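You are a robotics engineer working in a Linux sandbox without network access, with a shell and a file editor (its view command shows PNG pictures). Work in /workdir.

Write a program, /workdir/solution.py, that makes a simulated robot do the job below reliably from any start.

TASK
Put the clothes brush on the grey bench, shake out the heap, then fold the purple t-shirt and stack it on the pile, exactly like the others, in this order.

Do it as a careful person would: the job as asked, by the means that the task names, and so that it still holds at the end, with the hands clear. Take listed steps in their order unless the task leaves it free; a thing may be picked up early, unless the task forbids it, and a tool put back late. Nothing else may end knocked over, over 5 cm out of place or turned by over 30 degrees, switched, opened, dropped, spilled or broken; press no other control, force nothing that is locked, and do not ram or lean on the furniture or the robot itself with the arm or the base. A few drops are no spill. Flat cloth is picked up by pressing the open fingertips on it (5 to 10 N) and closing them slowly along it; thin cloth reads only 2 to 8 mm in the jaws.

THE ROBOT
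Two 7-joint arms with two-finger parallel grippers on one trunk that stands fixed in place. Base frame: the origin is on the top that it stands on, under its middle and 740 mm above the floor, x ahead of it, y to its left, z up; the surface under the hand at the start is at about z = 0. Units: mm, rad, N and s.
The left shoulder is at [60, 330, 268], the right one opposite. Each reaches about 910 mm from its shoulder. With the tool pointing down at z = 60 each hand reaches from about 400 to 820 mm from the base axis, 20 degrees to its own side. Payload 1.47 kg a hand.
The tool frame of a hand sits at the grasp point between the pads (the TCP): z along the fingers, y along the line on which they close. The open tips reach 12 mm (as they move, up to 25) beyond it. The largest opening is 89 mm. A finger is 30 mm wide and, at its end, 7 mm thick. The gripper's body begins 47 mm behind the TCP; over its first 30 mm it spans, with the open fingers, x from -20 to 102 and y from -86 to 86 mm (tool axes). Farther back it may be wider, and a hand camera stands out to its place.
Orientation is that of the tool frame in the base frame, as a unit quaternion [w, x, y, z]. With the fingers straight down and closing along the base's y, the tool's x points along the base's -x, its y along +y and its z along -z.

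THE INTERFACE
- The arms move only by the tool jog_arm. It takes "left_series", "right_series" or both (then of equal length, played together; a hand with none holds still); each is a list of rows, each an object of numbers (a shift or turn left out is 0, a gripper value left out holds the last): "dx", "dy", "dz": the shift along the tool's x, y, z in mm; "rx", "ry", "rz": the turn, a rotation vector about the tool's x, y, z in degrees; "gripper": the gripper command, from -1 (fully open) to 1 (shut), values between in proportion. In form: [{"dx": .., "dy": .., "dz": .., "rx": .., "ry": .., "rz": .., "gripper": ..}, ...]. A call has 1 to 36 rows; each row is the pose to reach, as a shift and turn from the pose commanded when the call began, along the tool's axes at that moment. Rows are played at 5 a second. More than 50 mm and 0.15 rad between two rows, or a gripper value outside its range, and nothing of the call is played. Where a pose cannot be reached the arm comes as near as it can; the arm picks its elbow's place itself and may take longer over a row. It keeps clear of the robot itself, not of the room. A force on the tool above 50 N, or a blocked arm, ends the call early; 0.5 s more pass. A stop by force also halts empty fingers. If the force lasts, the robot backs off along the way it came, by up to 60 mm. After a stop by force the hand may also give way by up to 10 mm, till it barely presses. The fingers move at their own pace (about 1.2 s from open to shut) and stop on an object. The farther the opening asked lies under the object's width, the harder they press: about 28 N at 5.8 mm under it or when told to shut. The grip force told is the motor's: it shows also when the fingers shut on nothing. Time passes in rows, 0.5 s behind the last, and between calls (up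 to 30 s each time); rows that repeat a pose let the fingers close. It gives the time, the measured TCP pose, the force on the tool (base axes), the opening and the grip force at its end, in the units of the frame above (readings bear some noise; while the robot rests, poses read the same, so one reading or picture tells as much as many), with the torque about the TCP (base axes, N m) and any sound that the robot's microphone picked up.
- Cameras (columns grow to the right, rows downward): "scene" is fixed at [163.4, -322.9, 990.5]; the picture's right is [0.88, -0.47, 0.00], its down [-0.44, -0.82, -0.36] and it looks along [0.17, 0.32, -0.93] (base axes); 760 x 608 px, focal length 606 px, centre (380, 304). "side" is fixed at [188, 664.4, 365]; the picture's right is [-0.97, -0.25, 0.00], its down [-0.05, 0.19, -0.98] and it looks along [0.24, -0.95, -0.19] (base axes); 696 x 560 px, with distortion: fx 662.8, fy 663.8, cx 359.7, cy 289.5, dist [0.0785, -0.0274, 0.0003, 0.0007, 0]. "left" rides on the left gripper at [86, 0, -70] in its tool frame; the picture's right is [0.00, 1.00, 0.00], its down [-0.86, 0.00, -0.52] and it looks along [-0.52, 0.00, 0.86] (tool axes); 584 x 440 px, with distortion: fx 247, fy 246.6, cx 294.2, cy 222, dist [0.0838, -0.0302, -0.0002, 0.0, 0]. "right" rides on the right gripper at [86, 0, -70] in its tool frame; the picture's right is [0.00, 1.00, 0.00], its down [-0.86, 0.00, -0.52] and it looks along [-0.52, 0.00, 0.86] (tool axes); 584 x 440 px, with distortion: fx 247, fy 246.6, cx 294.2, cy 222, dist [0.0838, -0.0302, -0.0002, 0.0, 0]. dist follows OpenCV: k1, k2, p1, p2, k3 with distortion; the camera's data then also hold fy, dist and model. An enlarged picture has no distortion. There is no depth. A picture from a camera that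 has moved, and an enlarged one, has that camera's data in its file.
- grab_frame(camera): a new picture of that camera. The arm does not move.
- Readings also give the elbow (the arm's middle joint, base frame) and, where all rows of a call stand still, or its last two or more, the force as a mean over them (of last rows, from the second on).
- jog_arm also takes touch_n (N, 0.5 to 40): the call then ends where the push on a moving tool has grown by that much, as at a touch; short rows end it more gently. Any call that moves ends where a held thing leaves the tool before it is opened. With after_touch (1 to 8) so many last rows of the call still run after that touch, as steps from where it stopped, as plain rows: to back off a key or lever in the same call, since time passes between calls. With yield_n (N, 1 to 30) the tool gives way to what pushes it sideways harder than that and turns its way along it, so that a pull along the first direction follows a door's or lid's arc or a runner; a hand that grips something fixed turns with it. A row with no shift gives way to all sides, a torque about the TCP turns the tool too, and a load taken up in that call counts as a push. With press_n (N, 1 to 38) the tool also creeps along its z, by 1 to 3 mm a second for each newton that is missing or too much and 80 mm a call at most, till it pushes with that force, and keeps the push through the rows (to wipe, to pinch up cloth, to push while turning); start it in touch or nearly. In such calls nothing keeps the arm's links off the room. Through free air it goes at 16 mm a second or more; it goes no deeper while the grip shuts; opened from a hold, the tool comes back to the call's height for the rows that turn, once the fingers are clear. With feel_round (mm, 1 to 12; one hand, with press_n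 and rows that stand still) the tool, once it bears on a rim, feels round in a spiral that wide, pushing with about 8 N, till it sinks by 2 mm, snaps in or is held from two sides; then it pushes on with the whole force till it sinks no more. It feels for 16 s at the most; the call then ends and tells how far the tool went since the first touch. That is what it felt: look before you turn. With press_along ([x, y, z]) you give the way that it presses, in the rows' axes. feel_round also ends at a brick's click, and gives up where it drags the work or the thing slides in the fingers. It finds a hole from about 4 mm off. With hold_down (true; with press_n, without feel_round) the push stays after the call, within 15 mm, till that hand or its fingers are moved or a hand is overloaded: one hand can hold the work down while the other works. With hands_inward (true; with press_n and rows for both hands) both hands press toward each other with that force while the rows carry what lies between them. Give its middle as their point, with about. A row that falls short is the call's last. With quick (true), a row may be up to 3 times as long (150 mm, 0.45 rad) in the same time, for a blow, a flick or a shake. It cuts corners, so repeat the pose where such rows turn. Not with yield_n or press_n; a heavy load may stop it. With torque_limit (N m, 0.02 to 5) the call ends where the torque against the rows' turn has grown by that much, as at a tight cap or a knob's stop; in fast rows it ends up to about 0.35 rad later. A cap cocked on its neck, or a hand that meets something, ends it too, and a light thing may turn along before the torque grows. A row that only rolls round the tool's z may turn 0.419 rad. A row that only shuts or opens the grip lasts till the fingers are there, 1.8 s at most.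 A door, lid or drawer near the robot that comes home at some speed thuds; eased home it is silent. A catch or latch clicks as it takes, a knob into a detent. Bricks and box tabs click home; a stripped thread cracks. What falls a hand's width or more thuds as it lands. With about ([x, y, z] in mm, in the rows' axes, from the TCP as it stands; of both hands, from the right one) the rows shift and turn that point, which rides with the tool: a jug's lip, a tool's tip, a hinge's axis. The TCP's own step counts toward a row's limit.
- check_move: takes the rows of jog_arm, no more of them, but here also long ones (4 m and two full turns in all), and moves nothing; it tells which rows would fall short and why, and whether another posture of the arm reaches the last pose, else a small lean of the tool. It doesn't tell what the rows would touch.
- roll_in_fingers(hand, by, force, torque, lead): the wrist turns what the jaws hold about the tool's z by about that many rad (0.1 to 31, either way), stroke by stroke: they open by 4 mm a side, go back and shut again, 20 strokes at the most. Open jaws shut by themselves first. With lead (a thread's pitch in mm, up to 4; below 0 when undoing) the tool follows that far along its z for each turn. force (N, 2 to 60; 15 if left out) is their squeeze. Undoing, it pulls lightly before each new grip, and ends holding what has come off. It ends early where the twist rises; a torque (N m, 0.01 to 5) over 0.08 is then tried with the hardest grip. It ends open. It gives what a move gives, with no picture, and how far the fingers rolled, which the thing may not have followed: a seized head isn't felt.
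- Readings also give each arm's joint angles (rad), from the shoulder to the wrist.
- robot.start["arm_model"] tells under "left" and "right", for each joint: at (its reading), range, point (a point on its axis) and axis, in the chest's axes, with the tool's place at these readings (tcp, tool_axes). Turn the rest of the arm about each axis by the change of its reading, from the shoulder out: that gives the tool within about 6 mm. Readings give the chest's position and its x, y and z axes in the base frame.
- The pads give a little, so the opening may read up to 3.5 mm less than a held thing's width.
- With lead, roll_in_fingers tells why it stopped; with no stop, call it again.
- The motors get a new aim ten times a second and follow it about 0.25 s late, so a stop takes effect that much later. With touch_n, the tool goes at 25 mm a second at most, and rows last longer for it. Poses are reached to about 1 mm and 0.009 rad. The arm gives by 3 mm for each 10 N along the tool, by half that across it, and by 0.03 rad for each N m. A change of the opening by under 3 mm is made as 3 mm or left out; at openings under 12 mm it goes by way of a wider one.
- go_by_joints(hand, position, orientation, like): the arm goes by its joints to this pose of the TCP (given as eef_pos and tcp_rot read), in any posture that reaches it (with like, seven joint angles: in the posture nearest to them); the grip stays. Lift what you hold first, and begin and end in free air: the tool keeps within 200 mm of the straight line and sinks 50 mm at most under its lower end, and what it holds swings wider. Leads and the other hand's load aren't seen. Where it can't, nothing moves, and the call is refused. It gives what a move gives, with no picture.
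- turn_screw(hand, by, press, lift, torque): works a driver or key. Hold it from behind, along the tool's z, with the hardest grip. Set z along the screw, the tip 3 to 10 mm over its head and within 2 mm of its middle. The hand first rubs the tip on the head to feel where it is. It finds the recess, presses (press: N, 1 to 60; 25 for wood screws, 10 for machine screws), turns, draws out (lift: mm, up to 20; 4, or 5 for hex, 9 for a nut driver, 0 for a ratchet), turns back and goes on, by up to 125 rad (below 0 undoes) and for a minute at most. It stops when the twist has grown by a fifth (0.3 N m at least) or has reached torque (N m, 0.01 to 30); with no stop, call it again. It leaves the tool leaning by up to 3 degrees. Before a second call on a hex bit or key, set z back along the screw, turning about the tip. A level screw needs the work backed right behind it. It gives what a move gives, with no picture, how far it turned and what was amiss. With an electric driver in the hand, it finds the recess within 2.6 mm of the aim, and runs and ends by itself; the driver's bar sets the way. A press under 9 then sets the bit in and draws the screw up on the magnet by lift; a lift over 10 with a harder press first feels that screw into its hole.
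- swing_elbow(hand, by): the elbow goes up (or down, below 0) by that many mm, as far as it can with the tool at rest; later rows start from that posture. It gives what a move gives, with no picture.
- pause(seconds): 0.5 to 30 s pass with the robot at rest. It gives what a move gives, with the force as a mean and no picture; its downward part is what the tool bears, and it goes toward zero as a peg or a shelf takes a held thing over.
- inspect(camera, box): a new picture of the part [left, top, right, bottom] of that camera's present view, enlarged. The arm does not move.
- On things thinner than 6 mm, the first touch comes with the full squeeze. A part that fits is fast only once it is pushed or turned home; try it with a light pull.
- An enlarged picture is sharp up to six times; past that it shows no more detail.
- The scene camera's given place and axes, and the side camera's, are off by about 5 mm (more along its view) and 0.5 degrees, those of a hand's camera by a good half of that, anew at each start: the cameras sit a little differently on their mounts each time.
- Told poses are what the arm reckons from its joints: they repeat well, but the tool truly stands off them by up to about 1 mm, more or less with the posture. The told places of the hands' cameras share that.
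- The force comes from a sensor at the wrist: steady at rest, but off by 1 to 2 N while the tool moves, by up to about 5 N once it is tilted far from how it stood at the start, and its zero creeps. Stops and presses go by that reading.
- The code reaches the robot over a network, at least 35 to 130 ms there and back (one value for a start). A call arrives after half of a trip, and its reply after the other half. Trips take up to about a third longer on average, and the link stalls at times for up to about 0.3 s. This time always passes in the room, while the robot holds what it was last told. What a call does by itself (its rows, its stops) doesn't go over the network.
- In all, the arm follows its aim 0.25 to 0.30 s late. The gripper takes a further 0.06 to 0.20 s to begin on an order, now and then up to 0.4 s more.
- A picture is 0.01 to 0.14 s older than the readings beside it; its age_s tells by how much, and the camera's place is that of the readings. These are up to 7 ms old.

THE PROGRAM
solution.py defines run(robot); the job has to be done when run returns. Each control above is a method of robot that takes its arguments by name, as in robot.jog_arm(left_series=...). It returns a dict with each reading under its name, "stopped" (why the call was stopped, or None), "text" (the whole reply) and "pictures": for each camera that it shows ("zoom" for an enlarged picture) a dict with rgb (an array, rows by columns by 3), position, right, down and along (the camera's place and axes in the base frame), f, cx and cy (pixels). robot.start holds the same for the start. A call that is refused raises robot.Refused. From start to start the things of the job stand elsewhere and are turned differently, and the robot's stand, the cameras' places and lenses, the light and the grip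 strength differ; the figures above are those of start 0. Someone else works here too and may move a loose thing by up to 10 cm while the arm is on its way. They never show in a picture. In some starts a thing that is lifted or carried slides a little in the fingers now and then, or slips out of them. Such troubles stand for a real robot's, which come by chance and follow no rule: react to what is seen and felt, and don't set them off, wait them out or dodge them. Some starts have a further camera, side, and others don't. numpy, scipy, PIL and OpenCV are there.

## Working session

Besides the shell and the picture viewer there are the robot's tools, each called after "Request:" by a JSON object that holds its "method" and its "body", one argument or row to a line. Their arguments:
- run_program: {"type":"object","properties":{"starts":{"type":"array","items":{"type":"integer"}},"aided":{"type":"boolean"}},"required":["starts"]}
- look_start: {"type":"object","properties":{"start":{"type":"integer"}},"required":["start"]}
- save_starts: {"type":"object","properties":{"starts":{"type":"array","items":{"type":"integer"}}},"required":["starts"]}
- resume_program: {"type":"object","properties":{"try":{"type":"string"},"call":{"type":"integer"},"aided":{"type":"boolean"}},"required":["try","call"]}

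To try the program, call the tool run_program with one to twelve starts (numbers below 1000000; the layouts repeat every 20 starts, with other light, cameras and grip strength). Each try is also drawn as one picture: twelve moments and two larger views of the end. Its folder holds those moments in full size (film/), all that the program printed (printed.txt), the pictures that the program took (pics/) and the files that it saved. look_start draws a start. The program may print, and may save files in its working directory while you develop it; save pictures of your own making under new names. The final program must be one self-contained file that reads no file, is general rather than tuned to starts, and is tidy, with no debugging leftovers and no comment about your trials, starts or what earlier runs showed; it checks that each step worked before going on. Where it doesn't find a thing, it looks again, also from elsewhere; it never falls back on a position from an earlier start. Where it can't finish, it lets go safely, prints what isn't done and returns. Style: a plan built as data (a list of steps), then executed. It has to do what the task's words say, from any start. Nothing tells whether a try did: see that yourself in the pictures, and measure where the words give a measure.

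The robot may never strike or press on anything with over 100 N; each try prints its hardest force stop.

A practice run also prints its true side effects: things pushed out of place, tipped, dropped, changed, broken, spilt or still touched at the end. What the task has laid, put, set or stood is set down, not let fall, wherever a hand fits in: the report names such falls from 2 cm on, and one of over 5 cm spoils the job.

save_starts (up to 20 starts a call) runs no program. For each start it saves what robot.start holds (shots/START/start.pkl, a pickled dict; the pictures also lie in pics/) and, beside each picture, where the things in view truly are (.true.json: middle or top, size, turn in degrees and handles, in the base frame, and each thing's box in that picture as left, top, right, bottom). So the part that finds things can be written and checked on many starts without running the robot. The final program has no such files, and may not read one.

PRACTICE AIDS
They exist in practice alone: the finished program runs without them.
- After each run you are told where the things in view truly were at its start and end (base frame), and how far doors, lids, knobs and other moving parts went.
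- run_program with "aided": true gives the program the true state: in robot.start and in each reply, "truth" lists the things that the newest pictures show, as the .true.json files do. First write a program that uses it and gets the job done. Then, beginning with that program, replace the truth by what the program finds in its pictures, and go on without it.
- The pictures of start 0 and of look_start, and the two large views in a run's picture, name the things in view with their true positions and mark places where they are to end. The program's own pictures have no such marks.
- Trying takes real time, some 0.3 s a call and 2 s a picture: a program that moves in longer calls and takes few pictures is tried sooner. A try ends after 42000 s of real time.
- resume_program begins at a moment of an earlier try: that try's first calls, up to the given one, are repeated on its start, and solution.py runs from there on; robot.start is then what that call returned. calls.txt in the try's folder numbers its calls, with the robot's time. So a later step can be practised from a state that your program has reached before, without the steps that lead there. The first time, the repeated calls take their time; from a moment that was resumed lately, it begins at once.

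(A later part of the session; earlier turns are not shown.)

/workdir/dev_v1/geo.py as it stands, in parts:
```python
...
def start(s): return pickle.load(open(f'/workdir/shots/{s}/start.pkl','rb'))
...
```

```bash
cd /workdir; for s in 0 2 19; do echo "== $s"; grep -B7 -A2 '!!!!!' runs/011_start$s/log.txt | cut -c1-420 | head -48; done
```

```text
== 0
  44.5 > carry_tray (Box([476.5, 277.9], (310.0, 230.0), 19.0), Box([20.0, -590.0], (310.0, 230.0), -90.0)) 
  46.9   jog 6 {quick: True}  | l [269, 591, 310, 51, 0] gap 88.8 g0.0 F[-0.1, 0.2, 0.2] q3 -0.3
  46.9 > grasp (right, [512.6, 173.0], 19.0, 16.0, 45, (0.8, 8)) 
  51.7   jog 20 {}  | r [512, 171, 59, 19, 0] gap 44.8 g0.1 F[0.4, -0.2, -0.5] q3 0.4
  54.2   jog 9 {touch_n: 6}  | r [512, 172, 16, 19, 0] gap 44.8 g0.0 F[0.2, -0.1, 0.5] q3 0.4
  56.6   jog 6 {}  | r [512, 172, 17, 19, 0] gap 2.8 g25.3 F[0.2, 0.4, 0.2] q3 0.4
  59.6   jog 36 {} stopped in row 11 (right hand): the held thing left the tool; the commanded pose is now the measured one | r [519, 34, 221, 10, 0] gap 0.0 g22.5 F[0.3, 0.4, 0.0] q3 0.4
  59.6 !!!!! make room Trouble('what was held slipped out of the fingers')
  60.7   jog 2 {}  | r [519, 34, 132, 10, 0] gap 0.0 g22.6 F[-0.1, 0.4, 0.6] q3 0.4
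  66.1   jog 23 {touch_n: 4}  | r [519, 34, 18, 10, 0] gap 0.0 g23.2 F[-0.1, 0.2, 0.2] q3 0.4
--
 191.5 < find (Box([359.5, -517.2], (341.2, 274.4), -2.5), 44.0)
 191.5 > scoop (Box([363.0, 123.0], (665, 275), 90.0), -1, 38.0, 7.0) 
 191.5 > end_spots (Box([363.0, 123.0], (665, 275), 90.0), -1, 38.0) 
 191.5 < end_spots {left: [467.5, -171.5], right: [258.5, -171.5]}
 195.9   jog 12 {quick: True}  | l [466, -201, 11, 0, 0] gap 58.0 g0.1 F[-0.2, 0.4, 0.5] q3 -0.2 | r [256, -200, 6, 0, 0] gap 58.0 g0.0 F[-0.3, 0.4, -0.3] q3 0.2
 197.0   jog 2 {press_n: 6.0}  | l [466, -201, 6, 0, 0] gap 58.0 g0.0 F[-0.3, 0.3, 0.5] q3 -0.2 | r [256, -200, 2, 0, 0] gap 58.8 g1.7 F[-3.1, -1.7, 7.0] q3 0.2
 200.1   jog 10 {} stopped in row 8 (right hand): the force on the tool passed its limit at 67 N (the readings are from after the stop); the commanded pose is now the measured one | l [468, -181, 10, 0, 1] gap 3 g19.5 F[-0.4, 0.6, 0.2] q3 -0.2 | r [258, -182, 5, 0, -2] gap 4.3 g0.1 F[-0.3, 0.1, -0.9] q3 0.3
 200.1 !!!!! DRY hem Trouble('the arm was stopped: stopped in row 8 (right hand): the force on the tool passed its limit at 67 N (the readings are from after the stop); the commanded pose is now the measured one')
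 202.3   jog 1 {}  | l [469, -181, 5, 0, 0] gap 3 g22.9 F[-0.2, 0.1, 0.5] q3 -0.2 | r [258, -182, 7, 0, 0] gap 3 g20.9 F[-0.7, 0.3, -0.9] q3 0.3
 203.8   jog 4 {touch_n: 4}  | l [469, -181, 20, 0, 0] gap 3 g23.0 F[0.0, 0.2, 0.5] q3 -0.2 | r [258, -182, 19, 0, 0] gap 3 g20.8 F[-0.7, 0.2, -1.2] q3 0.4
 206.9   jog 11 {}  | l [470, -181, 220, 0, 8] gap 60.1 g0.0 F[-0.3, 0.4, 0.7] q3 -0.2 | r [257, -183, 221, 0, 0] gap 60.1 g0.0 F[-0.7, 0.4, -0.9] q3 0.2
 210.3   jog 9 {quick: True}  | l [273, 590, 310, 51, 0] gap 88.3 g0.2 F[-0.3, 0.6, 0.5] q3 -0.8 | r [300, -559, 310, -44, 0] gap 88.8 g0.0 F[-0.2, 0.0, -0.2] q3 -0.2
 210.3 ===== stack real 7 min
 210.3 > scoop (None, 1, 52.0, 14.0) 
 210.3 > end_spots (None, 1, 52.0) 
 210.3 !!!!! stack AttributeError("'NoneType' object has no attribute 'local'")
== 2
 147.6 < find (Box([402.0, -471.5], (343.3, 276.2), 16.5), 44.0)
 147.6 > scoop (Box([333.0, 178.0], (665, 275), 90.0), -1, 38.0, 7.0) 
 147.6 > end_spots (Box([333.0, 178.0], (665, 275), 90.0), -1, 38.0) 
 147.6 < end_spots {left: [437.5, -116.5], right: [228.5, -116.5]}
 151.5   jog 12 {quick: True}  | l [438, -144, 7, 0, 0] gap 58.4 g0.1 F[0.0, 0.2, 0.1] q3 0.1 | r [228, -148, 6, 0, -1] gap 58.0 g0.0 F[0.1, 0.3, -0.3] q3 0.6
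 152.5   jog 2 {press_n: 6.0}  | l [438, -144, 3, 0, 0] gap 58.4 g0.4 F[-1.1, 0.7, 2.9] q3 0.1 | r [228, -147, 3, 0, 0] gap 58.8 g1.2 F[-2.1, -0.5, 5.6] q3 0.6
 154.4   jog 10 {} stopped in row 6 (right hand): the force on the tool passed its limit at 50 N (the readings are from after the stop); the commanded pose is now the measured one | l [438, -132, 6, 0, 6] gap 22.0 g0.0 F[0.4, 0.6, 0.7] q3 0.0 | r [228, -133, 6, 0, -6] gap 24.4 g0.0 F[-0.1, 1.5, 0.7] q3 0.6
 154.4 !!!!! DRY hem Trouble('the arm was stopped: stopped in row 6 (right hand): the force on the tool passed its limit at 50 N (the readings are from after the stop); the commanded pose is now the measured one')
 155.5   jog 2 {}  | l [438, -134, 6, 0, 0] gap 3 g22.6 F[-0.1, 0.5, 0.1] q3 0.0 | r [228, -133, 6, 0, 0] gap 3 g22.5 F[0.3, 0.9, -0.6] q3 0.3
 156.5   jog 3 {touch_n: 4}  | l [438, -133, 16, 0, 0] gap 3 g22.3 F[-0.3, 0.5, -0.1] q3 0.0 | r [228, -134, 11, 0, 0] gap 3 g22.5 F[0.1, 1.1, -0.7] q3 0.3
--
 168.4    TEXT ([1.2, -0.3, -78.2], [0.1, 0.0, -125.6]) {stopped: None, clock: 168.4, right hand out of reach, approached as far as the arm can: row 2 (row 2: the arm would meet the robot's body; short by 42.0 mm and 0.0 rad), left joints allow a turn about the tool's z of: (4.2, -2.3), right joints allow a turn about the tool's z of: (0.3, 0.0), stops so far: 1, the hardest at 50 N} clock: 168.4 / left_eef_pos: [438
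 169.3   jog 3 {}  | l [438, -133, 257, 0, 0] gap 60.3 g0.1 F[-0.4, 0.5, -0.2] q3 0.0 | r [228, -133, 11, 0, 0] gap 60.1 g0.1 F[0.0, 0.9, -0.4] q3 0.3
 169.3    TEXT ([-0.3, -0.8, -40.6], [0.1, 0.0, -83.7]) {stopped: None, clock: 169.3, right hand out of reach, approached as far as the arm can: row 2 (row 2: the arm would meet the robot's body; short by 42.0 mm and 0.0 rad), left joints allow a turn about the tool's z of: (4.0, -2.3), right joints allow a turn about the tool's z of: (0.2, 0.0), stops so far: 1, the hardest at 50 N} clock: 169.3 / left_eef_pos: [438
 170.6   jog 2 {}  | l [436, -131, 268, 0, 0] gap 60.3 g0.0 F[-0.3, 0.4, 0.0] q3 -0.0 | r [228, -133, 11, 0, 0] gap 60.1 g0.0 F[0.0, 1.0, -0.6] q3 0.3
 170.6    TEXT ([-1.8, 2.2, -29.5], [-0.1, 0.0, -41.9]) {stopped: None, clock: 170.6, left hand out of reach, approached as far as the arm can: row 2 (row 2: the arm is stretched; short by 31.0 mm and 0.0 rad), right hand out of reach, approached as far as the arm can: row 2 (row 2: the arm would meet the robot's body; short by 42.0 mm and 0.0 rad), left joints allow a turn about the tool's z of: (4.0, -2.3), right j
 171.5   jog 10 {quick: True}  | l [437, -131, 267, 1, -10] gap 60.3 g0.1 F[-0.1, 0.2, 0.2] q3 0.1 | r [228, -134, 16, -1, 13] gap 60.1 g0.0 F[0.0, 1.0, -0.7] q3 0.3
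 171.5    TEXT ([166.4, -726.4, -43.5], [-71.9, 419.7, -295.4]) {stopped: None, clock: 171.5, right hand out of reach, approached as far as the arm can: row 1 (row 1: the arm would meet the robot's body; short by 66.0 mm and 0.0 rad), left joints allow a turn about the tool's z of: (4.2, -2.3), right joints allow a turn about the tool's z of: (0.0, 0.0), stops so far: 1, the hardest at 50 N} clock: 171.5 / left_eef_p
 171.5 !!!!! hem Trouble('a hand does not get to its place')
 171.5 ===== hem real 7 min
 174.5   jog 8 {quick: True}  | l [270, 589, 309, 51, 0] gap 88.8 g0.0 F[-0.2, 0.8, 0.2] q3 -0.7
 174.5 > find (pile, right, [409.7, -469.2], (340.0, 276.0), ((44.0, function))) 
 175.8   jog 7 {quick: True}  | r [228, -134, 15, 0, 14] gap 88.8 g0.1 F[0.2, 1.2, -0.7] q3 0.3
 175.8    TEXT ([-127.5, 307.1, -324.0]) {stopped: None, clock: 175.8, right hand out of reach, approached as far as the arm can: row 1 (row 1: the arm would meet the robot's body; short by 19.0 mm and 0.209 rad), right joints allow a turn about the tool's z of: (0.0, 0.0), stops so far: 1, the hardest at 50 N} clock: 175.8 / left_eef_pos: [270.2, 589.5, 330.7] / left_tcp_rot: [0.002, 0.903, 0.43, 0.002] / left_force
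 175.8 !!!!! DRY hem Trouble('a hand does not get to its place')
 177.4   jog 7 {quick: True}  | l [269, 589, 309, 51, 0] gap 88.8 g0.0 F[-0.3, 0.3, -0.1] q3 -0.7 | r [228, -134, 15, 0, 14] gap 88.8 g0.2 F[0.2, 1.1, -0.7] q3 0.3
 177.4    TEXT ([-0.8, -0.6, -1.4], [-71.9, 419.6, -295.6]) {stopped: None, clock: 177.4, right hand out of reach, approached as far as the arm can: row 1 (row 1: the arm would meet the robot's body; short by 37.0 mm and 0.209 rad), left joints allow a turn about the tool's z of: (4.4, -3.0), right joints allow a turn about the tool's z of: (0.0, 0.0), stops so far: 1, the hardest at 50 N} clock: 177.4 / left_eef_pos
 177.4 !!!!! hem Trouble('a hand does not get to its place')
 177.4 ===== hem real 7 min
 178.4   jog 2 {quick: True}  | l [270, 590, 310, 51, 0] gap 88.8 g0.1 F[-0.1, 0.3, 0.1] q3 -0.7
 178.4 > find (pile, right, [409.7, -469.2], (340.0, 276.0), ((44.0, function))) 
 179.2   jog 7 {quick: True}  | r [228, -134, 15, 0, 14] gap 88.8 g0.2 F[0.2, 1.1, -0.7] q3 0.3
 179.2    TEXT ([-127.5, 307.2, -324.0]) {stopped: None, clock: 179.2, right hand out of reach, approached as far as the arm can: row 1 (row 1: the arm would meet the robot's body; short by 19.0 mm and 0.209 rad), right joints allow a turn about the tool's z of: (0.0, 0.0), stops so far: 1, the hardest at 50 N} clock: 179.2 / left_eef_pos: [269.9, 589.7, 331.8] / left_tcp_rot: [-0.002, 0.902, 0.432, 0.001] / left_for
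 179.2 !!!!! DRY hem Trouble('a hand does not get to its place')
 179.9   jog 7 {quick: True}  | l [270, 590, 310, 51, 0] gap 88.8 g0.1 F[0.0, 0.3, 0.0] q3 -0.7 | r [228, -134, 15, 0, 14] gap 88.8 g0.0 F[0.3, 1.1, -0.6] q3 0.3
 179.9    TEXT ([-0.2, -0.3, -0.2], [-71.9, 419.6, -295.6]) {stopped: None, clock: 179.9, right hand out of reach, approached as far as the arm can: row 1 (row 1: the arm would meet the robot's body; short by 37.0 mm and 0.209 rad), left joints allow a turn about the tool's z of: (4.4, -3.0), right joints allow a turn about the tool's z of: (0.0, 0.0), stops so far: 1, the hardest at 50 N} clock: 179.9 / left_eef_pos
 179.9 !!!!! hem Trouble('a hand does not get to its place')
== 19
 168.9 > scoop (Box([373.0, 78.0], (665, 275), 90.0), -1, 38.0, 7.0) 
 168.9 > end_spots (Box([373.0, 78.0], (665, 275), 90.0), -1, 38.0) 
 168.9 < end_spots {left: [477.5, -216.5], right: [268.5, -216.5]}
 172.4   jog 12 {quick: True}  | l [477, -242, 8, -3, 2] gap 58.4 g0.4 F[-1.4, 19.3, 1.8] q3 0.7 | r [267, -249, 7, -4, 1] gap 57.5 g0.1 F[0.6, -18.4, 1.5] q3 0.0
 172.4    TEXT ([-0.5, 4.5, -3.5], [-1.1, -4.8, 0.9]) {stopped: None, clock: 172.4, left joints allow a turn about the tool's z of: (4.5, -1.6), right joints allow a turn about the tool's z of: (2.3, -4.0)} clock: 172.4 / left_eef_pos: [468.1, -242.9, 28.3] / left_tcp_rot: [-0.032, 0.976, -0.033, 0.211] / left_force: [-1.4, 19.3, 1.8] / left_torque: [-1.67, 0.01, -1.89] / left_finger_gap: 58.4 / left_grip_force: 0.4 
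 173.6   jog 2 {press_n: 6.0}  | l [480, -244, 8, -4, 2] gap 58.0 g0.1 F[-9.8, 26.8, 0.4] q3 0.7 | r [270, -250, 5, -5, 0] gap 57.5 g0.0 F[10.0, -26.1, 0.1] q3 0.1
 174.9   jog 10 {} stopped in row 3 (left hand): the force on the tool passed its limit at 64 N (the readings are from after the stop) (hand on the other arm); the commanded pose is now the measured one | l [471, -252, 11, 1, 8] gap 42.8 g0.1 F[0.2, 0.5, 1.8] q3 0.7 | r [263, -237, 4, 3, -5] gap 40.5 g0.1 F[-0.3, 2.7, 3.2] q3 0.1
 174.9 !!!!! DRY hem Trouble('the arm was stopped: stopped in row 3 (left hand): the force on the tool passed its limit at 64 N (the readings are from after the stop) (hand on the other arm); the commanded pose is now the measured one')
 176.7   jog 3 {} stopped in row 3 (right hand): the force on the tool passed its limit at 65 N (the readings are from after the stop) (hand on the other arm); the commanded pose is now the measured one | l [476, -247, 15, 4, 6] gap 3 g19.0 F[1.0, 1.3, 0.5] q3 0.6 | r [262, -236, 6, 7, -2] gap 5.2 g0.0 F[-0.5, 0.0, 0.0] q3 -0.5
 176.7    TEXT ([6.3, 5.1, 10.6], [-0.8, 2.8, 2.6]) {stopped: stopped in row 3 (right hand): the force on the tool passed its limit at 65 N (the readings are from after the stop) (hand on the other arm); the commanded pose is now the measured one, clock: 176.7, left hand out of reach, approached as far as the arm can: row 3 (row 3: the arm would meet the other arm; short by 5.0 mm and 0.035 rad), left joints allow a 
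 177.7   jog 4 {touch_n: 4} stopped in row 2 (left hand): the force on the tool changed by as much as was asked (hand on the other arm); the commanded pose now lies on the row's line, as far along as the tool got | l [475, -248, 14, 3, 6] gap 3 g20.9 F[0.4, 1.4, -0.2] q3 0.6 | r [262, -236, 7, 6, -2] gap 3 g15.4 F[-0.3, -0.3, 0.2] q3 -0.5
 178.4   jog 11 {} stopped in row 1 (left hand): the arm was blocked (arm near the other arm); the commanded pose is now the measured one | l [475, -248, 14, 3, 6] gap 12.7 g0.0 F[0.1, 1.4, 0.3] q3 0.6 | r [263, -235, 6, 6, -2] gap 12.7 g0.0 F[-0.5, -0.3, 0.2] q3 -0.5
 179.1   jog 12 {quick: True} stopped in row 1 (left hand): the arm was blocked (arm near the other arm); the commanded pose is now the measured one | l [475, -248, 14, -4, 5] gap 28.0 g0.0 F[0.0, 1.4, 0.2] q3 0.6 | r [263, -235, 7, 6, 4] gap 27.2 g0.1 F[-0.8, 0.8, 2.1] q3 -0.5
 179.1 !!!!! hem Trouble('the arm was stopped: stopped in row 1 (left hand): the arm was blocked (arm near the other arm); the commanded pose is now the measured one')
 179.1 ===== hem real 11 min
 183.4   jog 12 {quick: True}  | l [270, 590, 310, 51, 0] gap 88.8 g0.0 F[0.2, -0.1, 0.3] q3 -0.1
--
 185.5 > scoop (Box([373.0, 78.0], (665, 275), 90.0), -1, 38.0, 7.0) 
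 185.5 > end_spots (Box([373.0, 78.0], (665, 275), 90.0), -1, 38.0) 
 185.5 < end_spots {left: [477.5, -216.5], right: [268.5, -216.5]}
 189.7   jog 12 {quick: True}  | l [478, -241, 9, -3, 1] gap 58.0 g0.2 F[-1.8, 19.8, 1.1] q3 0.3 | r [268, -248, 6, -4, 0] gap 58.0 g0.0 F[1.6, -18.8, -0.8] q3 -0.6
 189.7    TEXT ([0.3, 5.1, -2.3], [-0.5, -3.7, 0.4]) {stopped: None, clock: 189.7, left joints allow a turn about the tool's z of: (4.5, -1.9), right joints allow a turn about the tool's z of: (3.1, -4.0), stops so far: 4, the hardest at 65 N} clock: 189.7 / left_eef_pos: [468.9, -242.3, 29.5] / left_tcp_rot: [-0.034, 0.977, -0.033, 0.209] / left_force: [-1.8, 19.8, 1.1] / left_torque: [-1.6, 0.02, -1.9] / left_finge
 190.8   jog 2 {press_n: 6.0}  | l [479, -242, 8, -4, 1] gap 58.4 g0.7 F[-4.3, 24.9, 6.1] q3 0.3 | r [269, -249, 4, -5, 0] gap 58.4 g1.3 F[2.3, -25.4, 3.1] q3 -0.6
 191.9   jog 10 {} stopped in row 3 (left hand): the force on the tool passed its limit at 58 N (the readings are from after the stop) (hand on the other arm); the commanded pose is now the measured one | l [486, -236, 19, -2, 11] gap 49.6 g0.1 F[1.7, 0.8, 1.5] q3 0.3 | r [278, -246, 9, -6, -4] gap 40.0 g0.0 F[-1.2, 0.3, 0.1] q3 -0.6
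 191.9 !!!!! DRY hem Trouble('the arm was stopped: stopped in row 3 (left hand): the force on the tool passed its limit at 58 N (the readings are from after the stop) (hand on the other arm); the commanded pose is now the measured one')
 194.0   jog 3 {}  | l [490, -230, 9, 0, 0] gap 3 g20.8 F[-0.1, 1.3, 1.4] q3 0.3 | r [280, -247, 10, -4, 0] gap 3 g21.2 F[-0.5, -0.2, 0.3] q3 -0.8
 194.0    TEXT ([4.8, 4.8, 0.3], [1.8, -0.1, 0.9]) {stopped: None, clock: 194.0, left joints allow a turn about the tool's z of: (4.4, -1.9), right joints allow a turn about the tool's z of: (2.3, -4.0), stops so far: 5, the hardest at 65 N} clock: 194.0 / left_eef_pos: [481.1, -236.5, 28.2] / left_tcp_rot: [-0.152, 0.966, -0.032, 0.206] / left_force: [-0.1, 1.3, 1.4] / left_torque: [-0.18, 0.05, -0.06] / left_finger
 195.2   jog 3 {touch_n: 4}  | l [489, -230, 20, 0, 2] gap 3 g20.8 F[0.3, 1.3, 0.0] q3 0.3 | r [280, -247, 20, -4, 0] gap 3 g21.5 F[-0.4, -0.3, 0.4] q3 -0.8
 198.3   jog 11 {}  | l [489, -229, 220, 0, 8] gap 59.6 g0.0 F[0.3, 1.3, 0.2] q3 0.3 | r [279, -248, 220, -4, 0] gap 60.1 g0.0 F[-0.6, -0.2, 0.3] q3 -0.4
 200.8   jog 9 {quick: True}  | l [267, 588, 310, 51, 0] gap 88.8 g0.1 F[0.2, 0.3, -0.2] q3 -0.7 | r [299, -561, 310, -44, 0] gap 88.8 g0.1 F[-0.4, -0.1, 0.1] q3 -0.7
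 200.8 ===== stack real 12 min
 200.8 > scoop (None, 1, 52.0, 14.0) 
 200.8 > end_spots (None, 1, 52.0) 
 200.8 !!!!! stack AttributeError("'NoneType' object has no attribute 'local'")
```

```bash
cd /workdir && for s in 4 12 16; do echo "== $s"; sed -n '/===== make room/,$p' runs/011_start$s/log.txt | cut -c1-520 | head -40; done
```

```text
== 4
  37.1 ===== make room real 1 min
  39.8   jog 4 {quick: True}  | r [300, -388, 311, -14, 0] gap 88.8 g0.0 F[-0.1, 0.1, 0.2] q3 0.0
  39.8 > find (tray, left, [251.2, 766.2], (310.0, 230.0), ((94.0, method), (50.0, function))) 
  41.1   jog 3 {quick: True}  | l [231, 721, 340, 66, 22] gap 88.8 g0.0 F[-0.3, 0.4, -0.1] q3 -0.5
  41.1 < find (Box([179.1, 651.4], (312.2, 232.3), 24.0), 50.0)
  41.1 > carry_tray (Box([179.1, 651.4], (310.0, 230.0), 24.0), Box([30.0, 590.0], (310.0, 230.0), 90.0)) 
  43.3   jog 2 {quick: True}  | r [299, -387, 309, -14, 0] gap 88.8 g0.0 F[-0.3, -0.1, -0.1] q3 0.0
  43.3 > grasp (left, [133.9, 752.8], 24.0, 16.0, 45, (0.8, 8)) 
  46.2   jog 11 {}  | l [134, 753, 61, 24, 0] gap 44.8 g0.0 F[0.4, 0.1, -0.2] q3 -1.0
  48.9   jog 10 {touch_n: 6}  | l [134, 753, 15, 24, 0] gap 44.8 g0.0 F[0.0, 0.2, 0.1] q3 -0.9
  50.8   jog 6 {}  | l [134, 753, 16, 24, 0] gap 2.8 g25.8 F[0.7, 0.3, 0.1] q3 -0.9
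  54.8   jog 16 {}  | l [-81, 590, 121, 90, 1] gap 2.8 g24.9 F[0.0, 0.3, -2.5] q3 -0.8
  56.3   jog 4 {}  | l [-81, 590, 33, 90, 0] gap 2.8 g25.5 F[0.0, 0.0, -2.4] q3 -1.1
  58.7   jog 11 {touch_n: 2} stopped in row 9 (left hand): the force on the tool changed by as much as was asked; the commanded pose now lies on the row's line, as far along as the tool got | l [-80, 589, 16, 90, 0] gap 2.8 g25.3 F[0.2, 0.1, -1.9] q3 -1.2
  61.6   jog 11 {}  | l [-79, 589, 126, 90, 0] gap 44.8 g0.1 F[0.1, 0.1, 0.3] q3 -0.8
  62.7   jog 2 {quick: True}  | r [300, -387, 311, -14, 0] gap 88.8 g0.1 F[0.1, -0.1, -0.1] q3 0.0
  62.7 > find (tray, left, [30.0, 590.0], (310.0, 230.0), ((94.0, method), (50.0, function))) 
  64.4   jog 5 {quick: True}  | l [36, 540, 341, 97, 22] gap 88.8 g0.1 F[0.0, 0.1, 0.0] q3 -0.1
  64.4 < find (Box([32.5, 590.0], (310.0, 230.0), -90.0), 50.0)
  64.4 ===== discard real 1 min
  68.6   jog 9 {quick: True}  | l [411, 668, 341, 0, 22] gap 88.8 g0.1 F[0.0, 0.2, 0.2] q3 -0.2 | r [393, 284, 342, 0, 22] gap 88.8 g0.1 F[-0.2, 0.1, 0.3] q3 1.0
  71.9 UNWIND right (1.4, 0.5, -0.5, 1.1, 0.3, 1.1, 0.9)
  75.6   jog 8 {quick: True} stopped in row 8 (right hand): the arm was blocked (forearm on something outside); the commanded pose is now the measured one | r [330, -162, 322, -8, 0] gap 88.8 g0.1 F[0.0, 0.1, 0.3] q3 -0.4
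  75.6 !!!!! DRY discard Trouble('the arm was stopped: stopped in row 8 (right hand): the arm was blocked (forearm on something outside); the commanded pose is now the measured one')
  77.0   jog 5 {quick: True} stopped in row 4 (right hand): the arm was blocked (forearm on something outside); the commanded pose is now the measured one | l [397, 661, 341, 4, 1] gap 88.8 g0.1 F[-1.2, 1.2, 2.0] q3 -0.2 | r [328, -179, 321, -8, -1] gap 88.8 g0.0 F[0.0, 0.3, 0.1] q3 -0.4
  77.0 !!!!! discard Trouble('the arm was stopped: stopped in row 4 (right hand): the arm was blocked (forearm on something outside); the commanded pose is now the measured one')
  77.0 ===== discard real 1 min
  79.8   jog 6 {quick: True}  | l [415, 668, 335, -1, 22] gap 88.8 g0.0 F[0.0, 0.2, 0.2] q3 -0.2 | r [397, 284, 341, 0, 22] gap 88.8 g0.0 F[-0.1, -0.1, -0.4] q3 -0.3
  79.8    TEXT ([4.2, -2.0, -5.0], [1.6, -0.6, 1.4]) {stopped: None, clock: 79.8, left joints allow a turn about the tool's z of: (2.4, -4.0), right joints allow a turn about the tool's z of: (2.3, -4.2), the right forearm leant on something, up to 21 N: , hardest press of base, trunk or arm so far: 152 N, stops so far: 2} clock: 79.8 / left_eef_pos: [408.7, 662.4, 355.4] / left_tcp_rot: [-0.131, 0.982, -0.005, 0.134] / left_force: [0.0, 0.2, 0.2] / left_torque: [-0.02, 0.02, 0.0] / left_finger_gap: 88.8 / left_gri
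  83.6   jog 8 {quick: True} stopped in row 8 (right hand): the arm was blocked (forearm on something outside); the commanded pose is now the measured one | r [329, -178, 318, -9, 0] gap 88.8 g0.0 F[-0.3, -0.1, 0.4] q3 -0.4
  83.6 !!!!! DRY discard Trouble('the arm was stopped: stopped in row 8 (right hand): the arm was blocked (forearm on something outside); the commanded pose is now the measured one')
  85.8   jog 6 {quick: True} stopped in row 4 (right hand): the arm was blocked (forearm on something outside); the commanded pose is now the measured one | l [406, 661, 334, 2, 1] gap 88.8 g0.0 F[0.3, 0.2, 0.1] q3 -0.3 | r [327, -190, 317, -8, 0] gap 88.8 g0.1 F[0.3, 0.0, 0.5] q3 -0.3
  85.8 !!!!! discard Trouble('the arm was stopped: stopped in row 4 (right hand): the arm was blocked (forearm on something outside); the commanded pose is now the measured one')
  85.8 ===== discard real 2 min
  87.7   jog 6 {quick: True}  | l [410, 670, 340, 0, 22] gap 88.8 g0.1 F[0.2, 0.1, 0.3] q3 -0.2 | r [395, 285, 340, 0, 21] gap 88.8 g0.0 F[0.0, 0.6, 1.0] q3 -0.1
  91.9   jog 8 {quick: True} stopped in row 8 (right hand): the arm was blocked (forearm on something outside); the commanded pose is now the measured one | r [327, -205, 313, -9, 1] gap 88.8 g0.0 F[0.2, 0.4, 0.7] q3 -0.3
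  91.9 !!!!! DRY discard Trouble('the arm was stopped: stopped in row 8 (right hand): the arm was blocked (forearm on something outside); the commanded pose is now the measured one')
  94.4   jog 5 {quick: True} stopped in row 4 (right hand): the arm was blocked (forearm on something outside); the commanded pose is now the measured one | l [387, 654, 334, 9, 0] gap 88.8 g0.1 F[0.0, 0.1, 0.0] q3 -0.3 | r [323, -234, 313, -10, 0] gap 88.8 g0.1 F[-0.2, -0.2, 0.3] q3 -0.3
  94.4 !!!!! discard Trouble('the arm was stopped: stopped in row 4 (right hand): the arm was blocked (forearm on something outside); the commanded pose is now the measured one')
== 12
  39.9 ===== make room real 1 min
  42.7   jog 5 {quick: True}  | r [301, -561, 310, -44, 0] gap 88.8 g0.2 F[0.1, -0.3, -0.1] q3 0.0
  42.7 > find (tray, left, [316.2, 197.5], (310.0, 230.0), ((94.0, method), (50.0, function))) 
  44.7   jog 6 {quick: True}  | l [271, 221, 340, -27, 22] gap 88.8 g0.1 F[0.8, -0.3, -0.1] q3 0.1
  44.7 < find (Box([327.4, 214.0], (313.6, 232.9), -14.5), 50.0)
  44.7 > carry_tray (Box([327.4, 214.0], (310.0, 230.0), -14.5), Box([-10.0, -590.0], (310.0, 230.0), -90.0)) 
  47.8   jog 7 {quick: True}  | l [270, 588, 309, 51, 0] gap 88.8 g0.1 F[0.6, -0.2, -0.7] q3 -0.4
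  47.8 > grasp (right, [299.6, 106.6], -14.5, 16.0, 45, (0.8, 8)) 
  53.0   jog 19 {}  | r [296, 107, 60, -14, 0] gap 45.2 g0.1 F[-0.2, -0.2, 0.1] q3 1.9
  55.5   jog 9 {touch_n: 6}  | r [295, 107, 15, -14, 0] gap 45.2 g0.0 F[-0.3, -0.3, 0.1] q3 2.0
  58.5   jog 6 {}  | r [295, 107, 15, -14, 0] gap 2.8 g25.0 F[-0.1, -0.9, 0.1] q3 2.0
  67.1   jog 36 {}  | r [100, -668, 147, -72, 0] gap 2.8 g25.4 F[-0.2, -0.4, -2.5] q3 0.2
  69.3   jog 8 {}  | r [-121, -591, 119, -90, 0] gap 2.8 g25.6 F[0.0, -0.4, -2.5] q3 -0.2
  70.9   jog 4 {}  | r [-120, -591, 33, -90, 0] gap 2.8 g25.5 F[0.0, -0.1, -2.5] q3 -0.3
  73.2   jog 10 {touch_n: 2} stopped in row 8 (right hand): the force on the tool changed by as much as was asked; the commanded pose now lies on the row's line, as far along as the tool got | r [-120, -591, 15, -90, 0] gap 2.8 g25.3 F[0.0, -0.3, -1.7] q3 -0.3
  76.9   jog 11 {}  | r [-120, -591, 126, -90, 0] gap 44.8 g0.0 F[0.0, -0.2, -0.1] q3 -0.3
  78.7   jog 2 {quick: True}  | l [270, 590, 309, 51, 0] gap 88.8 g0.0 F[0.8, -0.4, -0.3] q3 -0.4
  78.7 > find (tray, right, [-10.0, -590.0], (310.0, 230.0), ((94.0, method), (50.0, function))) 
  80.3   jog 5 {quick: True}  | r [3, -541, 340, -105, 22] gap 88.8 g0.1 F[-0.2, -0.1, 0.5] q3 0.0
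  80.3 < find (Box([-5.0, -591.2], (302.5, 225.0), -90.0), 50.0)
  80.3 ===== discard real 1 min
  83.3   jog 9 {quick: True}  | l [409, 266, 339, 0, 22] gap 88.8 g0.0 F[0.8, -0.2, -0.3] q3 0.1 | r [405, -89, 341, 0, 22] gap 88.8 g0.1 F[-0.1, -0.2, 0.2] q3 0.5
  86.3   jog 7 {quick: True}  | r [299, -560, 310, -44, 0] gap 88.8 g0.0 F[-0.2, -0.3, 0.1] q3 0.8
  86.3 > pinch ({left: ([199.6, -187.5], -5.2)}) {top: 10.0}
  88.0   jog 9 {quick: True}  | l [243, -91, 152, -4, 5] gap 60.0 g0.0 F[0.5, -0.7, -0.5] q3 1.0
  88.0    TEXT ([42.9, 98.0, 137.6]) {stopped: None, clock: 88.0, left hand out of reach, approached as far as the arm can: row 5 (row 5: the arm would meet the other arm; short by 27.0 mm and 0.017 rad), left joints allow a turn about the tool's z of: (4.0, -2.3)} clock: 88.0 / left_eef_pos: [242.5, -89.5, 173.6] / left_tcp_rot: [0.035, 0.998, -0.037, 0.021] / left_force: [0.5, -0.7, -0.5] / left_torque: [0.08, 0.08, 0.0] / left_finger_gap: 60.0 / left_grip_force: 0.0 / left_joint angles: [0.19, -0.052, 0.965, 2.2
  89.0   jog 5 {quick: True}  | l [245, -91, 152, -4, 5] gap 60.0 g0.1 F[0.6, -0.5, -0.3] q3 1.0
  89.0    TEXT ([35.0, 75.7, 125.5]) {stopped: None, clock: 89.0, left hand out of reach, approached as far as the arm can: row 2 (row 2: the arm would meet the other arm; short by 92.0 mm and 0.087 rad), left joints allow a turn about the tool's z of: (0.0, -2.1)} clock: 89.0 / left_eef_pos: [243.6, -89.7, 173.9] / left_tcp_rot: [0.037, 0.998, -0.037, 0.022] / left_force: [0.6, -0.5, -0.3] / left_torque: [0.06, 0.1, -0.01] / left_finger_gap: 60.0 / left_grip_force: 0.1 / left_joint angles: [0.19, -0.054, 0.963, 2.
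  89.8   jog 1 {quick: True}  | l [245, -91, 152, -4, 5] gap 60.0 g0.0 F[0.7, -0.6, -0.2] q3 1.0
  89.8    TEXT ([-0.9, 1.6, 1.9]) {stopped: None, clock: 89.8, left hand out of reach, approached as far as the arm can: row 1 (row 1: the arm would meet the other arm; short by 3.0 mm and 0.087 rad), left joints allow a turn about the tool's z of: (0.0, -2.1)} clock: 89.8 / left_eef_pos: [243.6, -89.8, 173.9] / left_tcp_rot: [0.037, 0.998, -0.037, 0.022] / left_force: [0.7, -0.6, -0.2] / left_torque: [0.07, 0.11, -0.01] / left_finger_gap: 60.0 / left_grip_force: 0.0 / left_joint angles: [0.19, -0.054, 0.963, 2.264
  89.8 > pinch ({left: ([241.4, -191.3], -5.2)}) {top: 15.0}
  90.6   jog 5 {quick: True}  | l [245, -91, 152, -4, 5] gap 60.0 g0.1 F[0.7, -0.6, -0.2] q3 1.0
  90.6    TEXT ([2.2, 101.5, 132.9]) {stopped: None, clock: 90.6, left hand out of reach, approached as far as the arm can: row 1 (row 1: the arm would meet the other arm; short by 56.0 mm and 0.052 rad), left joints allow a turn about the tool's z of: (0.0, -2.1)} clock: 90.6 / left_eef_pos: [243.6, -89.8, 173.9] / left_tcp_rot: [0.037, 0.998, -0.037, 0.022] / left_force: [0.7, -0.6, -0.2] / left_torque: [0.07, 0.1, 0.0] / left_finger_gap: 60.0 / left_grip_force: 0.1 / left_joint angles: [0.19, -0.054, 0.963, 2.26
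  90.6 !!!!! DRY discard Trouble('a hand does not get to its place')
  91.4   jog 8 {quick: True}  | l [245, -92, 152, -4, 5] gap 60.0 g0.1 F[0.8, -0.5, -0.3] q3 1.0 | r [299, -560, 309, -44, 0] gap 88.8 g0.0 F[-0.1, -0.2, 0.1] q3 0.8
  91.4    TEXT ([-26.4, -679.9, -158.1], [-1.3, 0.4, -0.6]) {stopped: None, clock: 91.4, left hand out of reach, approached as far as the arm can: row 1 (row 1: the arm would meet the other arm; short by 98.0 mm and 0.087 rad), left joints allow a turn about the tool's z of: (4.0, -2.3), right joints allow a turn about the tool's z of: (0.0, 0.0)} clock: 91.4 / left_eef_pos: [243.6, -89.9, 173.9] / left_tcp_rot: [0.037, 0.998, -0.037, 0.022] / left_force: [0.8, -0.5, -0.3] / left_torque: [0.06, 0.11, 0.0] / left_fi
  91.4 !!!!! discard Trouble('a hand does not get to its place')
  91.4 ===== discard real 2 min
  92.8   jog 6 {quick: True}  | l [245, -91, 153, -4, 5] gap 88.8 g0.0 F[0.7, -0.3, -0.2] q3 1.0 | r [299, -560, 310, -44, 0] gap 88.8 g0.1 F[-0.1, -0.2, 0.1] q3 0.8
  92.8    TEXT ([-157.7, -357.6, -185.5], [-98.2, -466.9, -28.9]) {stopped: None, clock: 92.8, left hand out of reach, approached as far as the arm can: row 1 (row 1: the arm would meet the other arm; short by 47.0 mm and 0.087 rad), left joints allow a turn about the tool's z of: (4.0, -2.6), right joints allow a turn about the tool's z of: (0.0, 0.0)} clock: 92.8 / left_eef_pos: [243.6, -89.7, 174.9] / left_tcp_rot: [0.037, 0.998, -0.037, 0.022] / left_force: [0.7, -0.3, -0.2] / left_torque: [0.03, 0.11, -0.01] /
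== 16
  37.0 ===== make room real 1 min
  38.9   jog 4 {quick: True}  | r [300, -393, 310, -15, 0] gap 88.3 g0.0 F[0.0, -0.1, -0.1] q3 0.2
  38.9 > find (tray, left, [182.5, 560.0], (310.0, 230.0), ((94.0, method), (50.0, function))) 
  40.2   jog 3 {quick: True}  | l [159, 516, 339, 62, 23] gap 89.0 g0.1 F[-0.1, 0.0, 0.1] q3 -0.1
  40.2 < find (Box([187.3, 621.6], (306.9, 227.6), 5.0), 50.0)
  40.2 > carry_tray (Box([187.3, 621.6], (310.0, 230.0), 5.0), Box([30.0, 590.0], (310.0, 230.0), 90.0)) 
  41.6   jog 2 {quick: True}  | r [300, -393, 310, -15, 0] gap 88.3 g0.0 F[0.2, 0.1, 0.0] q3 0.2
  41.6 > grasp (left, [177.7, 732.2], 5.0, 16.0, 45, (0.8, 8)) 
  44.9   jog 12 {}  | l [177, 732, 61, 5, 0] gap 45.4 g0.0 F[-0.2, 0.3, -0.2] q3 -1.8
  47.3   jog 9 {touch_n: 6}  | l [177, 732, 16, 5, 0] gap 45.4 g0.1 F[0.0, 0.4, 0.1] q3 -2.0
  50.2   jog 6 {}  | l [177, 732, 16, 5, 0] gap 2.9 g21.0 F[0.2, 0.4, 0.0] q3 -2.0
  54.1   jog 16 {}  | l [-80, 590, 120, 90, 0] gap 2.9 g21.1 F[0.4, 0.7, -2.7] q3 -0.9
  55.6   jog 4 {}  | l [-80, 590, 34, 90, 0] gap 2.9 g21.1 F[0.0, 0.2, -2.6] q3 -1.2
  57.9   jog 11 {touch_n: 2} stopped in row 9 (left hand): the force on the tool changed by as much as was asked; the commanded pose now lies on the row's line, as far along as the tool got | l [-80, 590, 17, 90, 0] gap 2.9 g20.9 F[0.2, 0.6, -1.7] q3 -1.3
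  60.8   jog 11 {}  | l [-79, 590, 126, 90, 0] gap 45.1 g0.1 F[0.5, 0.2, -0.3] q3 -0.9
  61.9   jog 2 {quick: True}  | r [300, -393, 310, -15, 0] gap 88.3 g0.1 F[0.1, 0.0, -0.1] q3 0.2
  61.9 > find (tray, left, [30.0, 590.0], (310.0, 230.0), ((94.0, method), (50.0, function))) 
  63.6   jog 5 {quick: True}  | l [36, 540, 339, 97, 22] gap 89.0 g0.0 F[-0.1, 0.3, -0.1] q3 -0.1
  63.6 < find (Box([33.8, 590.0], (305.0, 227.5), -90.0), 50.0)
  63.6 ===== discard real 1 min
  67.5   jog 9 {quick: True}  | l [402, 675, 343, 0, 22] gap 89.0 g0.1 F[-0.1, 0.3, 0.1] q3 -0.3 | r [389, 288, 340, 0, 22] gap 88.3 g0.1 F[-0.2, 0.3, 0.0] q3 2.0
  70.2 UNWIND right (0.1, 0.1, 0.8, 1.4, 0.2, 1.3, 0.2)
  73.4   jog 8 {quick: True}  | r [299, -392, 310, -15, 0] gap 88.3 g0.1 F[0.0, 0.2, -0.1] q3 -0.1
  73.4 > pinch ({left: ([275.9, 506.5], 36.9)}) {top: 10.0}
  76.1   jog 6 {quick: True}  | l [277, 507, 13, 37, 0] gap 59.5 g0.0 F[0.0, 0.1, -0.1] q3 -0.2
  79.4   jog 7 {press_n: 6}  | l [277, 507, 4, 37, 0] gap 0.0 g17.4 F[0.0, 0.7, -0.1] q3 -0.2
  82.7   jog 7 {quick: True}  | l [278, 507, 11, 37, 0] gap 60.2 g0.1 F[0.4, 0.3, 0.2] q3 -0.2
  86.4   jog 7 {press_n: 9}  | l [278, 507, 2, 37, 0] gap 0.0 g19.5 F[-2.2, -1.3, 8.7] q3 -0.2
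  88.1   jog 5 {quick: True}  | l [276, 506, 147, 37, 0] gap 60.2 g0.0 F[0.2, 0.1, -0.5] q3 -0.1
  88.1 > pinch ({left: ([242.4, 481.3], 36.9)}) {top: 15.0}
  89.6   jog 4 {quick: True}  | l [242, 481, 19, 37, 0] gap 60.2 g0.0 F[-0.2, 0.1, 0.0] q3 -0.2
  92.6   jog 7 {press_n: 6}  | l [242, 481, 8, 37, 0] gap 0.0 g18.4 F[0.2, 0.2, 0.0] q3 -0.2
  96.1   jog 7 {quick: True}  | l [242, 481, 15, 37, 0] gap 60.2 g0.1 F[-0.1, 0.3, 0.0] q3 -0.2
  99.9   jog 7 {press_n: 9} stopped in row 7 (left hand): the force on the tool passed its limit at 65 N (the readings are from after the stop); the commanded pose is now the measured one | l [243, 482, 4, 37, 0] gap 0.0 g18.7 F[0.3, 0.3, 0.9] q3 -0.2
  99.9 !!!!! DRY discard Trouble('the arm was stopped: stopped in row 7 (left hand): the force on the tool passed its limit at 65 N (the readings are from after the stop); the commanded pose is now the measured one')
 100.8   jog 1 {}  | l [243, 482, 4, 37, 0] gap 0.0 g18.4 F[0.2, -0.2, 2.3] q3 -0.2
 102.2   jog 4 {touch_n: 4}  | l [243, 482, 20, 37, 0] gap 0.0 g18.6 F[0.3, 0.5, -0.2] q3 -0.2
 105.3   jog 11 {}  | l [243, 482, 219, 37, 0] gap 60.2 g0.2 F[0.4, 0.5, 0.1] q3 -0.1
 107.6   jog 4 {quick: True}  | l [270, 590, 310, 51, 0] gap 89.0 g0.0 F[-0.1, 0.3, -0.3] q3 -0.2 | r [299, -392, 309, -15, 0] gap 88.3 g0.0 F[0.2, 0.5, -0.1] q3 -0.1
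 107.6 ===== first real 7 min
```

```bash
cd /workdir && sed -n '/===== hem/,$p' runs/011_start8/log.txt | cut -c1-250 | head -70; for s in 2 12; do grep -m1 TEXT runs/011_start$s/log.txt | tail -c 130; done; python3 - <<'EOF'
import sys; sys.path.insert(0,'dev'); import geo
m=geo.start(0)['arm_model']
for h in m: print(h, m[h])
EOF
```

```text
 137.2 ===== hem real 6 min
 139.1   jog 5 {quick: True}  | l [268, 591, 310, 51, 0] gap 89.0 g0.0 F[0.5, -0.4, 0.0] q3 -0.6
 139.1 > find (pile, right, [421.7, -255.0], (340.0, 276.0), ((44.0, function))) 
 141.9   jog 6 {quick: True}  | r [373, -264, 340, 12, 22] gap 89.0 g0.0 F[-0.1, 0.1, 0.2] q3 -0.3
 141.9 < find (Box([414.3, -257.4], (343.1, 275.9), 10.5), 44.0)
 141.9 > scoop (Box([308.0, 278.0], (665, 275), 90.0), -1, 38.0, 7.0) 
 141.9 > end_spots (Box([308.0, 278.0], (665, 275), 90.0), -1, 38.0) 
 141.9 < end_spots {left: [412.5, -16.5], right: [203.5, -16.5]}
 145.8   jog 11 {quick: True}  | l [413, -45, 6, 0, 0] gap 57.6 g0.0 F[-0.5, -0.1, 0.0] q3 0.3 | r [203, -44, 7, 0, 0] gap 57.9 g0.0 F[0.0, -0.1, 0.1] q3 0.2
 146.8   jog 2 {press_n: 6.0}  | l [414, -45, 3, 0, 0] gap 57.9 g1.0 F[-0.2, -0.2, 2.5] q3 0.3 | r [204, -44, 3, 0, 0] gap 57.9 g0.1 F[-1.5, 0.0, 2.1] q3 0.2
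 149.5   jog 10 {}  | l [412, -25, 7, 0, 0] gap 3 g22.4 F[-0.1, -0.1, -0.4] q3 0.2 | r [203, -25, 8, 0, 0] gap 3 g19.7 F[-0.3, -0.2, -0.2] q3 0.2
 152.4   jog 11 {}  | l [465, -319, 145, 3, 16] gap 3 g22.2 F[-0.5, -0.3, -0.7] q3 0.3 | r [255, -332, 145, 3, 0] gap 3 g19.9 F[0.0, 0.3, 0.2] q3 -0.2
 154.6   jog 8 {}  | l [446, 8, 143, 3, 0] gap 3 g23.0 F[-0.3, -0.4, -0.3] q3 0.3 | r [236, -5, 145, 3, 0] gap 3 g19.9 F[0.3, 0.1, 0.3] q3 0.5
 160.6   jog 16 {}  | l [436, 206, 131, 3, 0] gap 30.1 g0.0 F[0.1, -0.4, -0.2] q3 0.1 | r [224, 194, 130, 3, 0] gap 30.1 g0.0 F[-0.1, 0.1, 0.2] q3 0.6
 162.2   jog 9 {quick: True}  | r [225, 193, 179, 3, 0] gap 30.1 g0.1 F[0.1, 0.3, -0.1] q3 0.6
 162.2    TEXT ([-74.9, 738.2, -130.6]) {stopped: None, clock: 162.2, right hand out of reach, approached as far as the arm can: row 1 (row 1: the arm would meet the other arm; short by 10.0 mm and 0.0 rad), right joints allow a turn about the tool's
 162.2 !!!!! DRY hem Trouble('a hand does not get to its place')
 165.1   jog 9 {quick: True}  | l [271, 591, 311, 51, 0] gap 89.0 g0.0 F[0.3, -0.5, -0.3] q3 -0.5 | r [298, -545, 307, -42, 0] gap 88.3 g0.1 F[0.0, 0.3, 0.5] q3 -0.6
 165.1 ===== stack real 7 min
 165.1 > scoop (Box([336.7, 80.5], (362.0, 280.0), 93.2), 1, 52.0, 14.0) 
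 165.1 > end_spots (Box([336.7, 80.5], (362.0, 280.0), 93.2), 1, 52.0) 
 165.1 < end_spots {left: [393.8, 555.4], right: [182.0, 534.9]}
 165.1 !!!!! DRY stack Trouble('the place to scoop is out of reach')
 166.2   jog 2 {quick: True}  | l [271, 590, 310, 51, 0] gap 89.0 g0.0 F[0.2, -0.3, -0.4] q3 -0.5 | r [301, -545, 309, -42, 0] gap 88.3 g0.0 F[-0.1, 0.0, 0.2] q3 -0.6
 166.2 ===== extra real 7 min
 167.2   jog 2 {quick: True}  | l [271, 590, 310, 51, 1] gap 89.0 g0.0 F[-0.1, -0.2, -0.1] q3 -0.5 | r [300, -546, 310, -42, 0] gap 88.3 g0.0 F[0.1, 0.2, 0.2] q3 -0.6
 169.3   jog 7 {quick: True}  | l [297, 330, 60, 90, 0] gap 9.3 g0.1 F[0.0, -0.2, -0.4] q3 0.1
 172.9   jog 12 {} stopped in row 5 (left hand): the arm was blocked (forearm on something outside); the commanded pose is now the measured one | l [227, 334, 27, 90, 0] gap 9.3 g0.0 F[0.4, -0.6, -0.2] q3 -1.5
 172.9    TEXT ([27.4, 4.0, -73.3]) {stopped: stopped in row 5 (left hand): the arm was blocked (forearm on something outside); the commanded pose is now the measured one, clock: 172.9, left hand out of reach, approached as far as the arm can: row 4 
 172.9 !!!!! DRY extra Trouble('the arm was stopped: stopped in row 5 (left hand): the arm was blocked (forearm on something outside); the commanded pose is now the measured one')
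 174.9   jog 7 {quick: True}  | l [269, 590, 309, 51, -1] gap 89.0 g0.0 F[0.2, -0.1, -0.6] q3 -0.5 | r [301, -545, 310, -42, 0] gap 88.3 g0.0 F[-0.2, 0.3, 0.0] q3 -0.6
 174.9 ===== put the tray back real 7 min
 175.9   jog 2 {quick: True}  | r [299, -545, 310, -42, 0] gap 88.3 g0.0 F[-0.1, 0.0, 0.0] q3 -0.6
 175.9 > find (tray, left, [30.0, 590.0], (310.0, 230.0), ((94.0, method), (50.0, function))) 
 177.5   jog 4 {quick: True}  | l [36, 540, 342, 97, 22] gap 89.0 g0.0 F[0.1, -0.5, -0.3] q3 -0.1
 177.5 < find (Box([93.8, 621.2], (282.5, 232.5), -90.0), 50.0)
 177.5 > carry_tray (Box([93.8, 621.2], (310.0, 230.0), 90.0), Box([258.9, 567.5], (310.0, 230.0), -4.5)) 
 179.1   jog 2 {quick: True}  | r [300, -546, 309, -42, 0] gap 88.3 g0.0 F[-0.1, 0.0, 0.0] q3 -0.6
 179.1 > grasp (left, [-17.2, 621.2], 90.0, 16.0, 45, (0.8, 8)) 
 181.4   jog 8 {}  | l [-18, 623, 61, 90, 0] gap 44.5 g0.1 F[0.1, -0.3, -0.2] q3 -1.3
 184.1   jog 10 {touch_n: 6}  | l [-18, 623, 16, 90, 0] gap 44.5 g0.0 F[0.0, -0.3, 0.1] q3 -1.5
 186.0   jog 6 {}  | l [-18, 623, 16, 90, 0] gap 3 g25.7 F[0.1, -0.5, 0.1] q3 -1.5
 191.2   jog 22 {}  | l [269, 679, 119, -5, 0] gap 3 g25.7 F[-0.1, -0.3, -2.7] q3 -1.3
 192.6   jog 4 {}  | l [268, 679, 34, -5, 0] gap 3 g25.2 F[0.0, -0.3, -2.8] q3 -1.5
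 194.9   jog 11 {touch_n: 2} stopped in row 9 (left hand): the force on the tool changed by as much as was asked; the commanded pose now lies on the row's line, as far along as the tool got | l [268, 679, 16, -5, 0] gap 3 g25.4 F[0.0, -0.4, -2.3] q3 
 198.6   jog 11 {}  | l [268, 679, 126, -4, 0] gap 45.1 g0.1 F[0.0, -0.1, -0.3] q3 -1.3
 199.6   jog 2 {quick: True}  | r [300, -546, 310, -42, 0] gap 88.3 g0.1 F[0.0, 0.1, 0.0] q3 -0.6
 199.6 > find (tray, left, [258.9, 567.5], (310.0, 230.0), ((94.0, method), (50.0, function))) 
 201.2   jog 5 {quick: True}  | l [227, 529, 339, 50, 22] gap 89.0 g0.1 F[-0.2, -0.3, -0.2] q3 -0.4
 201.2 < find (Box([267.1, 568.7], (310.6, 230.3), -4.5), 50.0)
 201.2 ===== clear the hands real 8 min
 203.0   jog 3 {quick: True}  | l [269, 590, 310, 51, -1] gap 89.0 g0.1 F[0.0, 0.1, -0.3] q3 -0.8 | r [300, -544, 310, -42, 0] gap 88.3 g0.0 F[-0.3, -0.1, 0.1] q3 -0.6
/ right_joint angles: [0.625 [0.953, 0.888, 0.009, 1.257, -0.19, 1.26, 1.044] [0.625, -0.312, 0.335, 3.072, 1.211, 0.295, -0.204]
03, 0.927, -0.375, 0.003] / r [0.19, -0.052, 0.965, 2.26, 0.049, 0.831, 1.051] [-2.417, -1.23, 0.81, 2.119, 0.836, 1.965, -0.916]
left {'at': [0.88436, -0.33912, -0.23387, 2.05879, -0.07767, 1.41319, -2.4651], 'range': [[-3.05433, 3.05433], [-2.02458, 2.05949], [-3.05433, 3.05433], [-0.05236, 3.15905], [-3.05433, 3.05433], [-1.65806, 3.10669], [-3.05433, 3.05433]], 'point': [[60.0, 330.0, 0.0], [60.0, 330.0, 0.0], [-1.8, 405.4, 276.3], [38.2, 375.9, 293.3], [315.3, 161.5, 316.1], [315.3, 161.5, 316.1], [374.7, 113.9, 219.2]], 'axis': [[0.0, 0.0, -1.0], [0.7735, 0.6338, 0.0], [0.2109, -0.2573, -0.943], [0.6139, 0.7856, -0.0771], [-0.7708, 0.6177, 0.1562], [0.6253, 0.7804, -0.0005], [-0.0003, 0.0008, 1.0]], 'slides': [False, False, False, False, False, False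, False], 'tcp': [374.7, 113.8, 69.4], 'tool_axes': [[-1.0, -0.001, -0.0003], [-0.001, 1.0, -0.0008], [0.0003, -0.0008, -1.0]]}
right {'at': [1.25384, -0.82694, -0.69412, 2.20086, -0.48712, 1.62979, -2.43247], 'range': [[-3.05433, 3.05433], [-2.02458, 2.05949], [-3.05433, 3.05433], [-0.05236, 3.15905], [-3.05433, 3.05433], [-1.65806, 3.10669], [-3.05433, 3.05433]], 'point': [[60.0, -330.0, 0.0], [60.0, -330.0, 0.0], [-7.2, -534.9, 198.4], [33.2, -519.4, 228.1], [313.4, -326.9, 316.2], [313.4, -326.9, 316.2], [370.8, -277.2, 219.2]], 'axis': [[0.0, 0.0, 1.0], [-0.9502, 0.3117, 0.0], [-0.2294, -0.6992, 0.6771], [-0.5953, 0.6512, 0.4707], [0.7574, 0.6504, 0.058], [-0.6516, 0.7585, 0.0039], [-0.0033, 0.0023, -1.0]], 'slides': [False, False, False, False, False, False, False], 'tcp': [370.3, -276.8, 69.4], 'tool_axes': [[-1.0, -0.0006, 0.0033], [-0.0006, 1.0, 0.0023], [-0.0033, 0.0023, -1.0]]}
```

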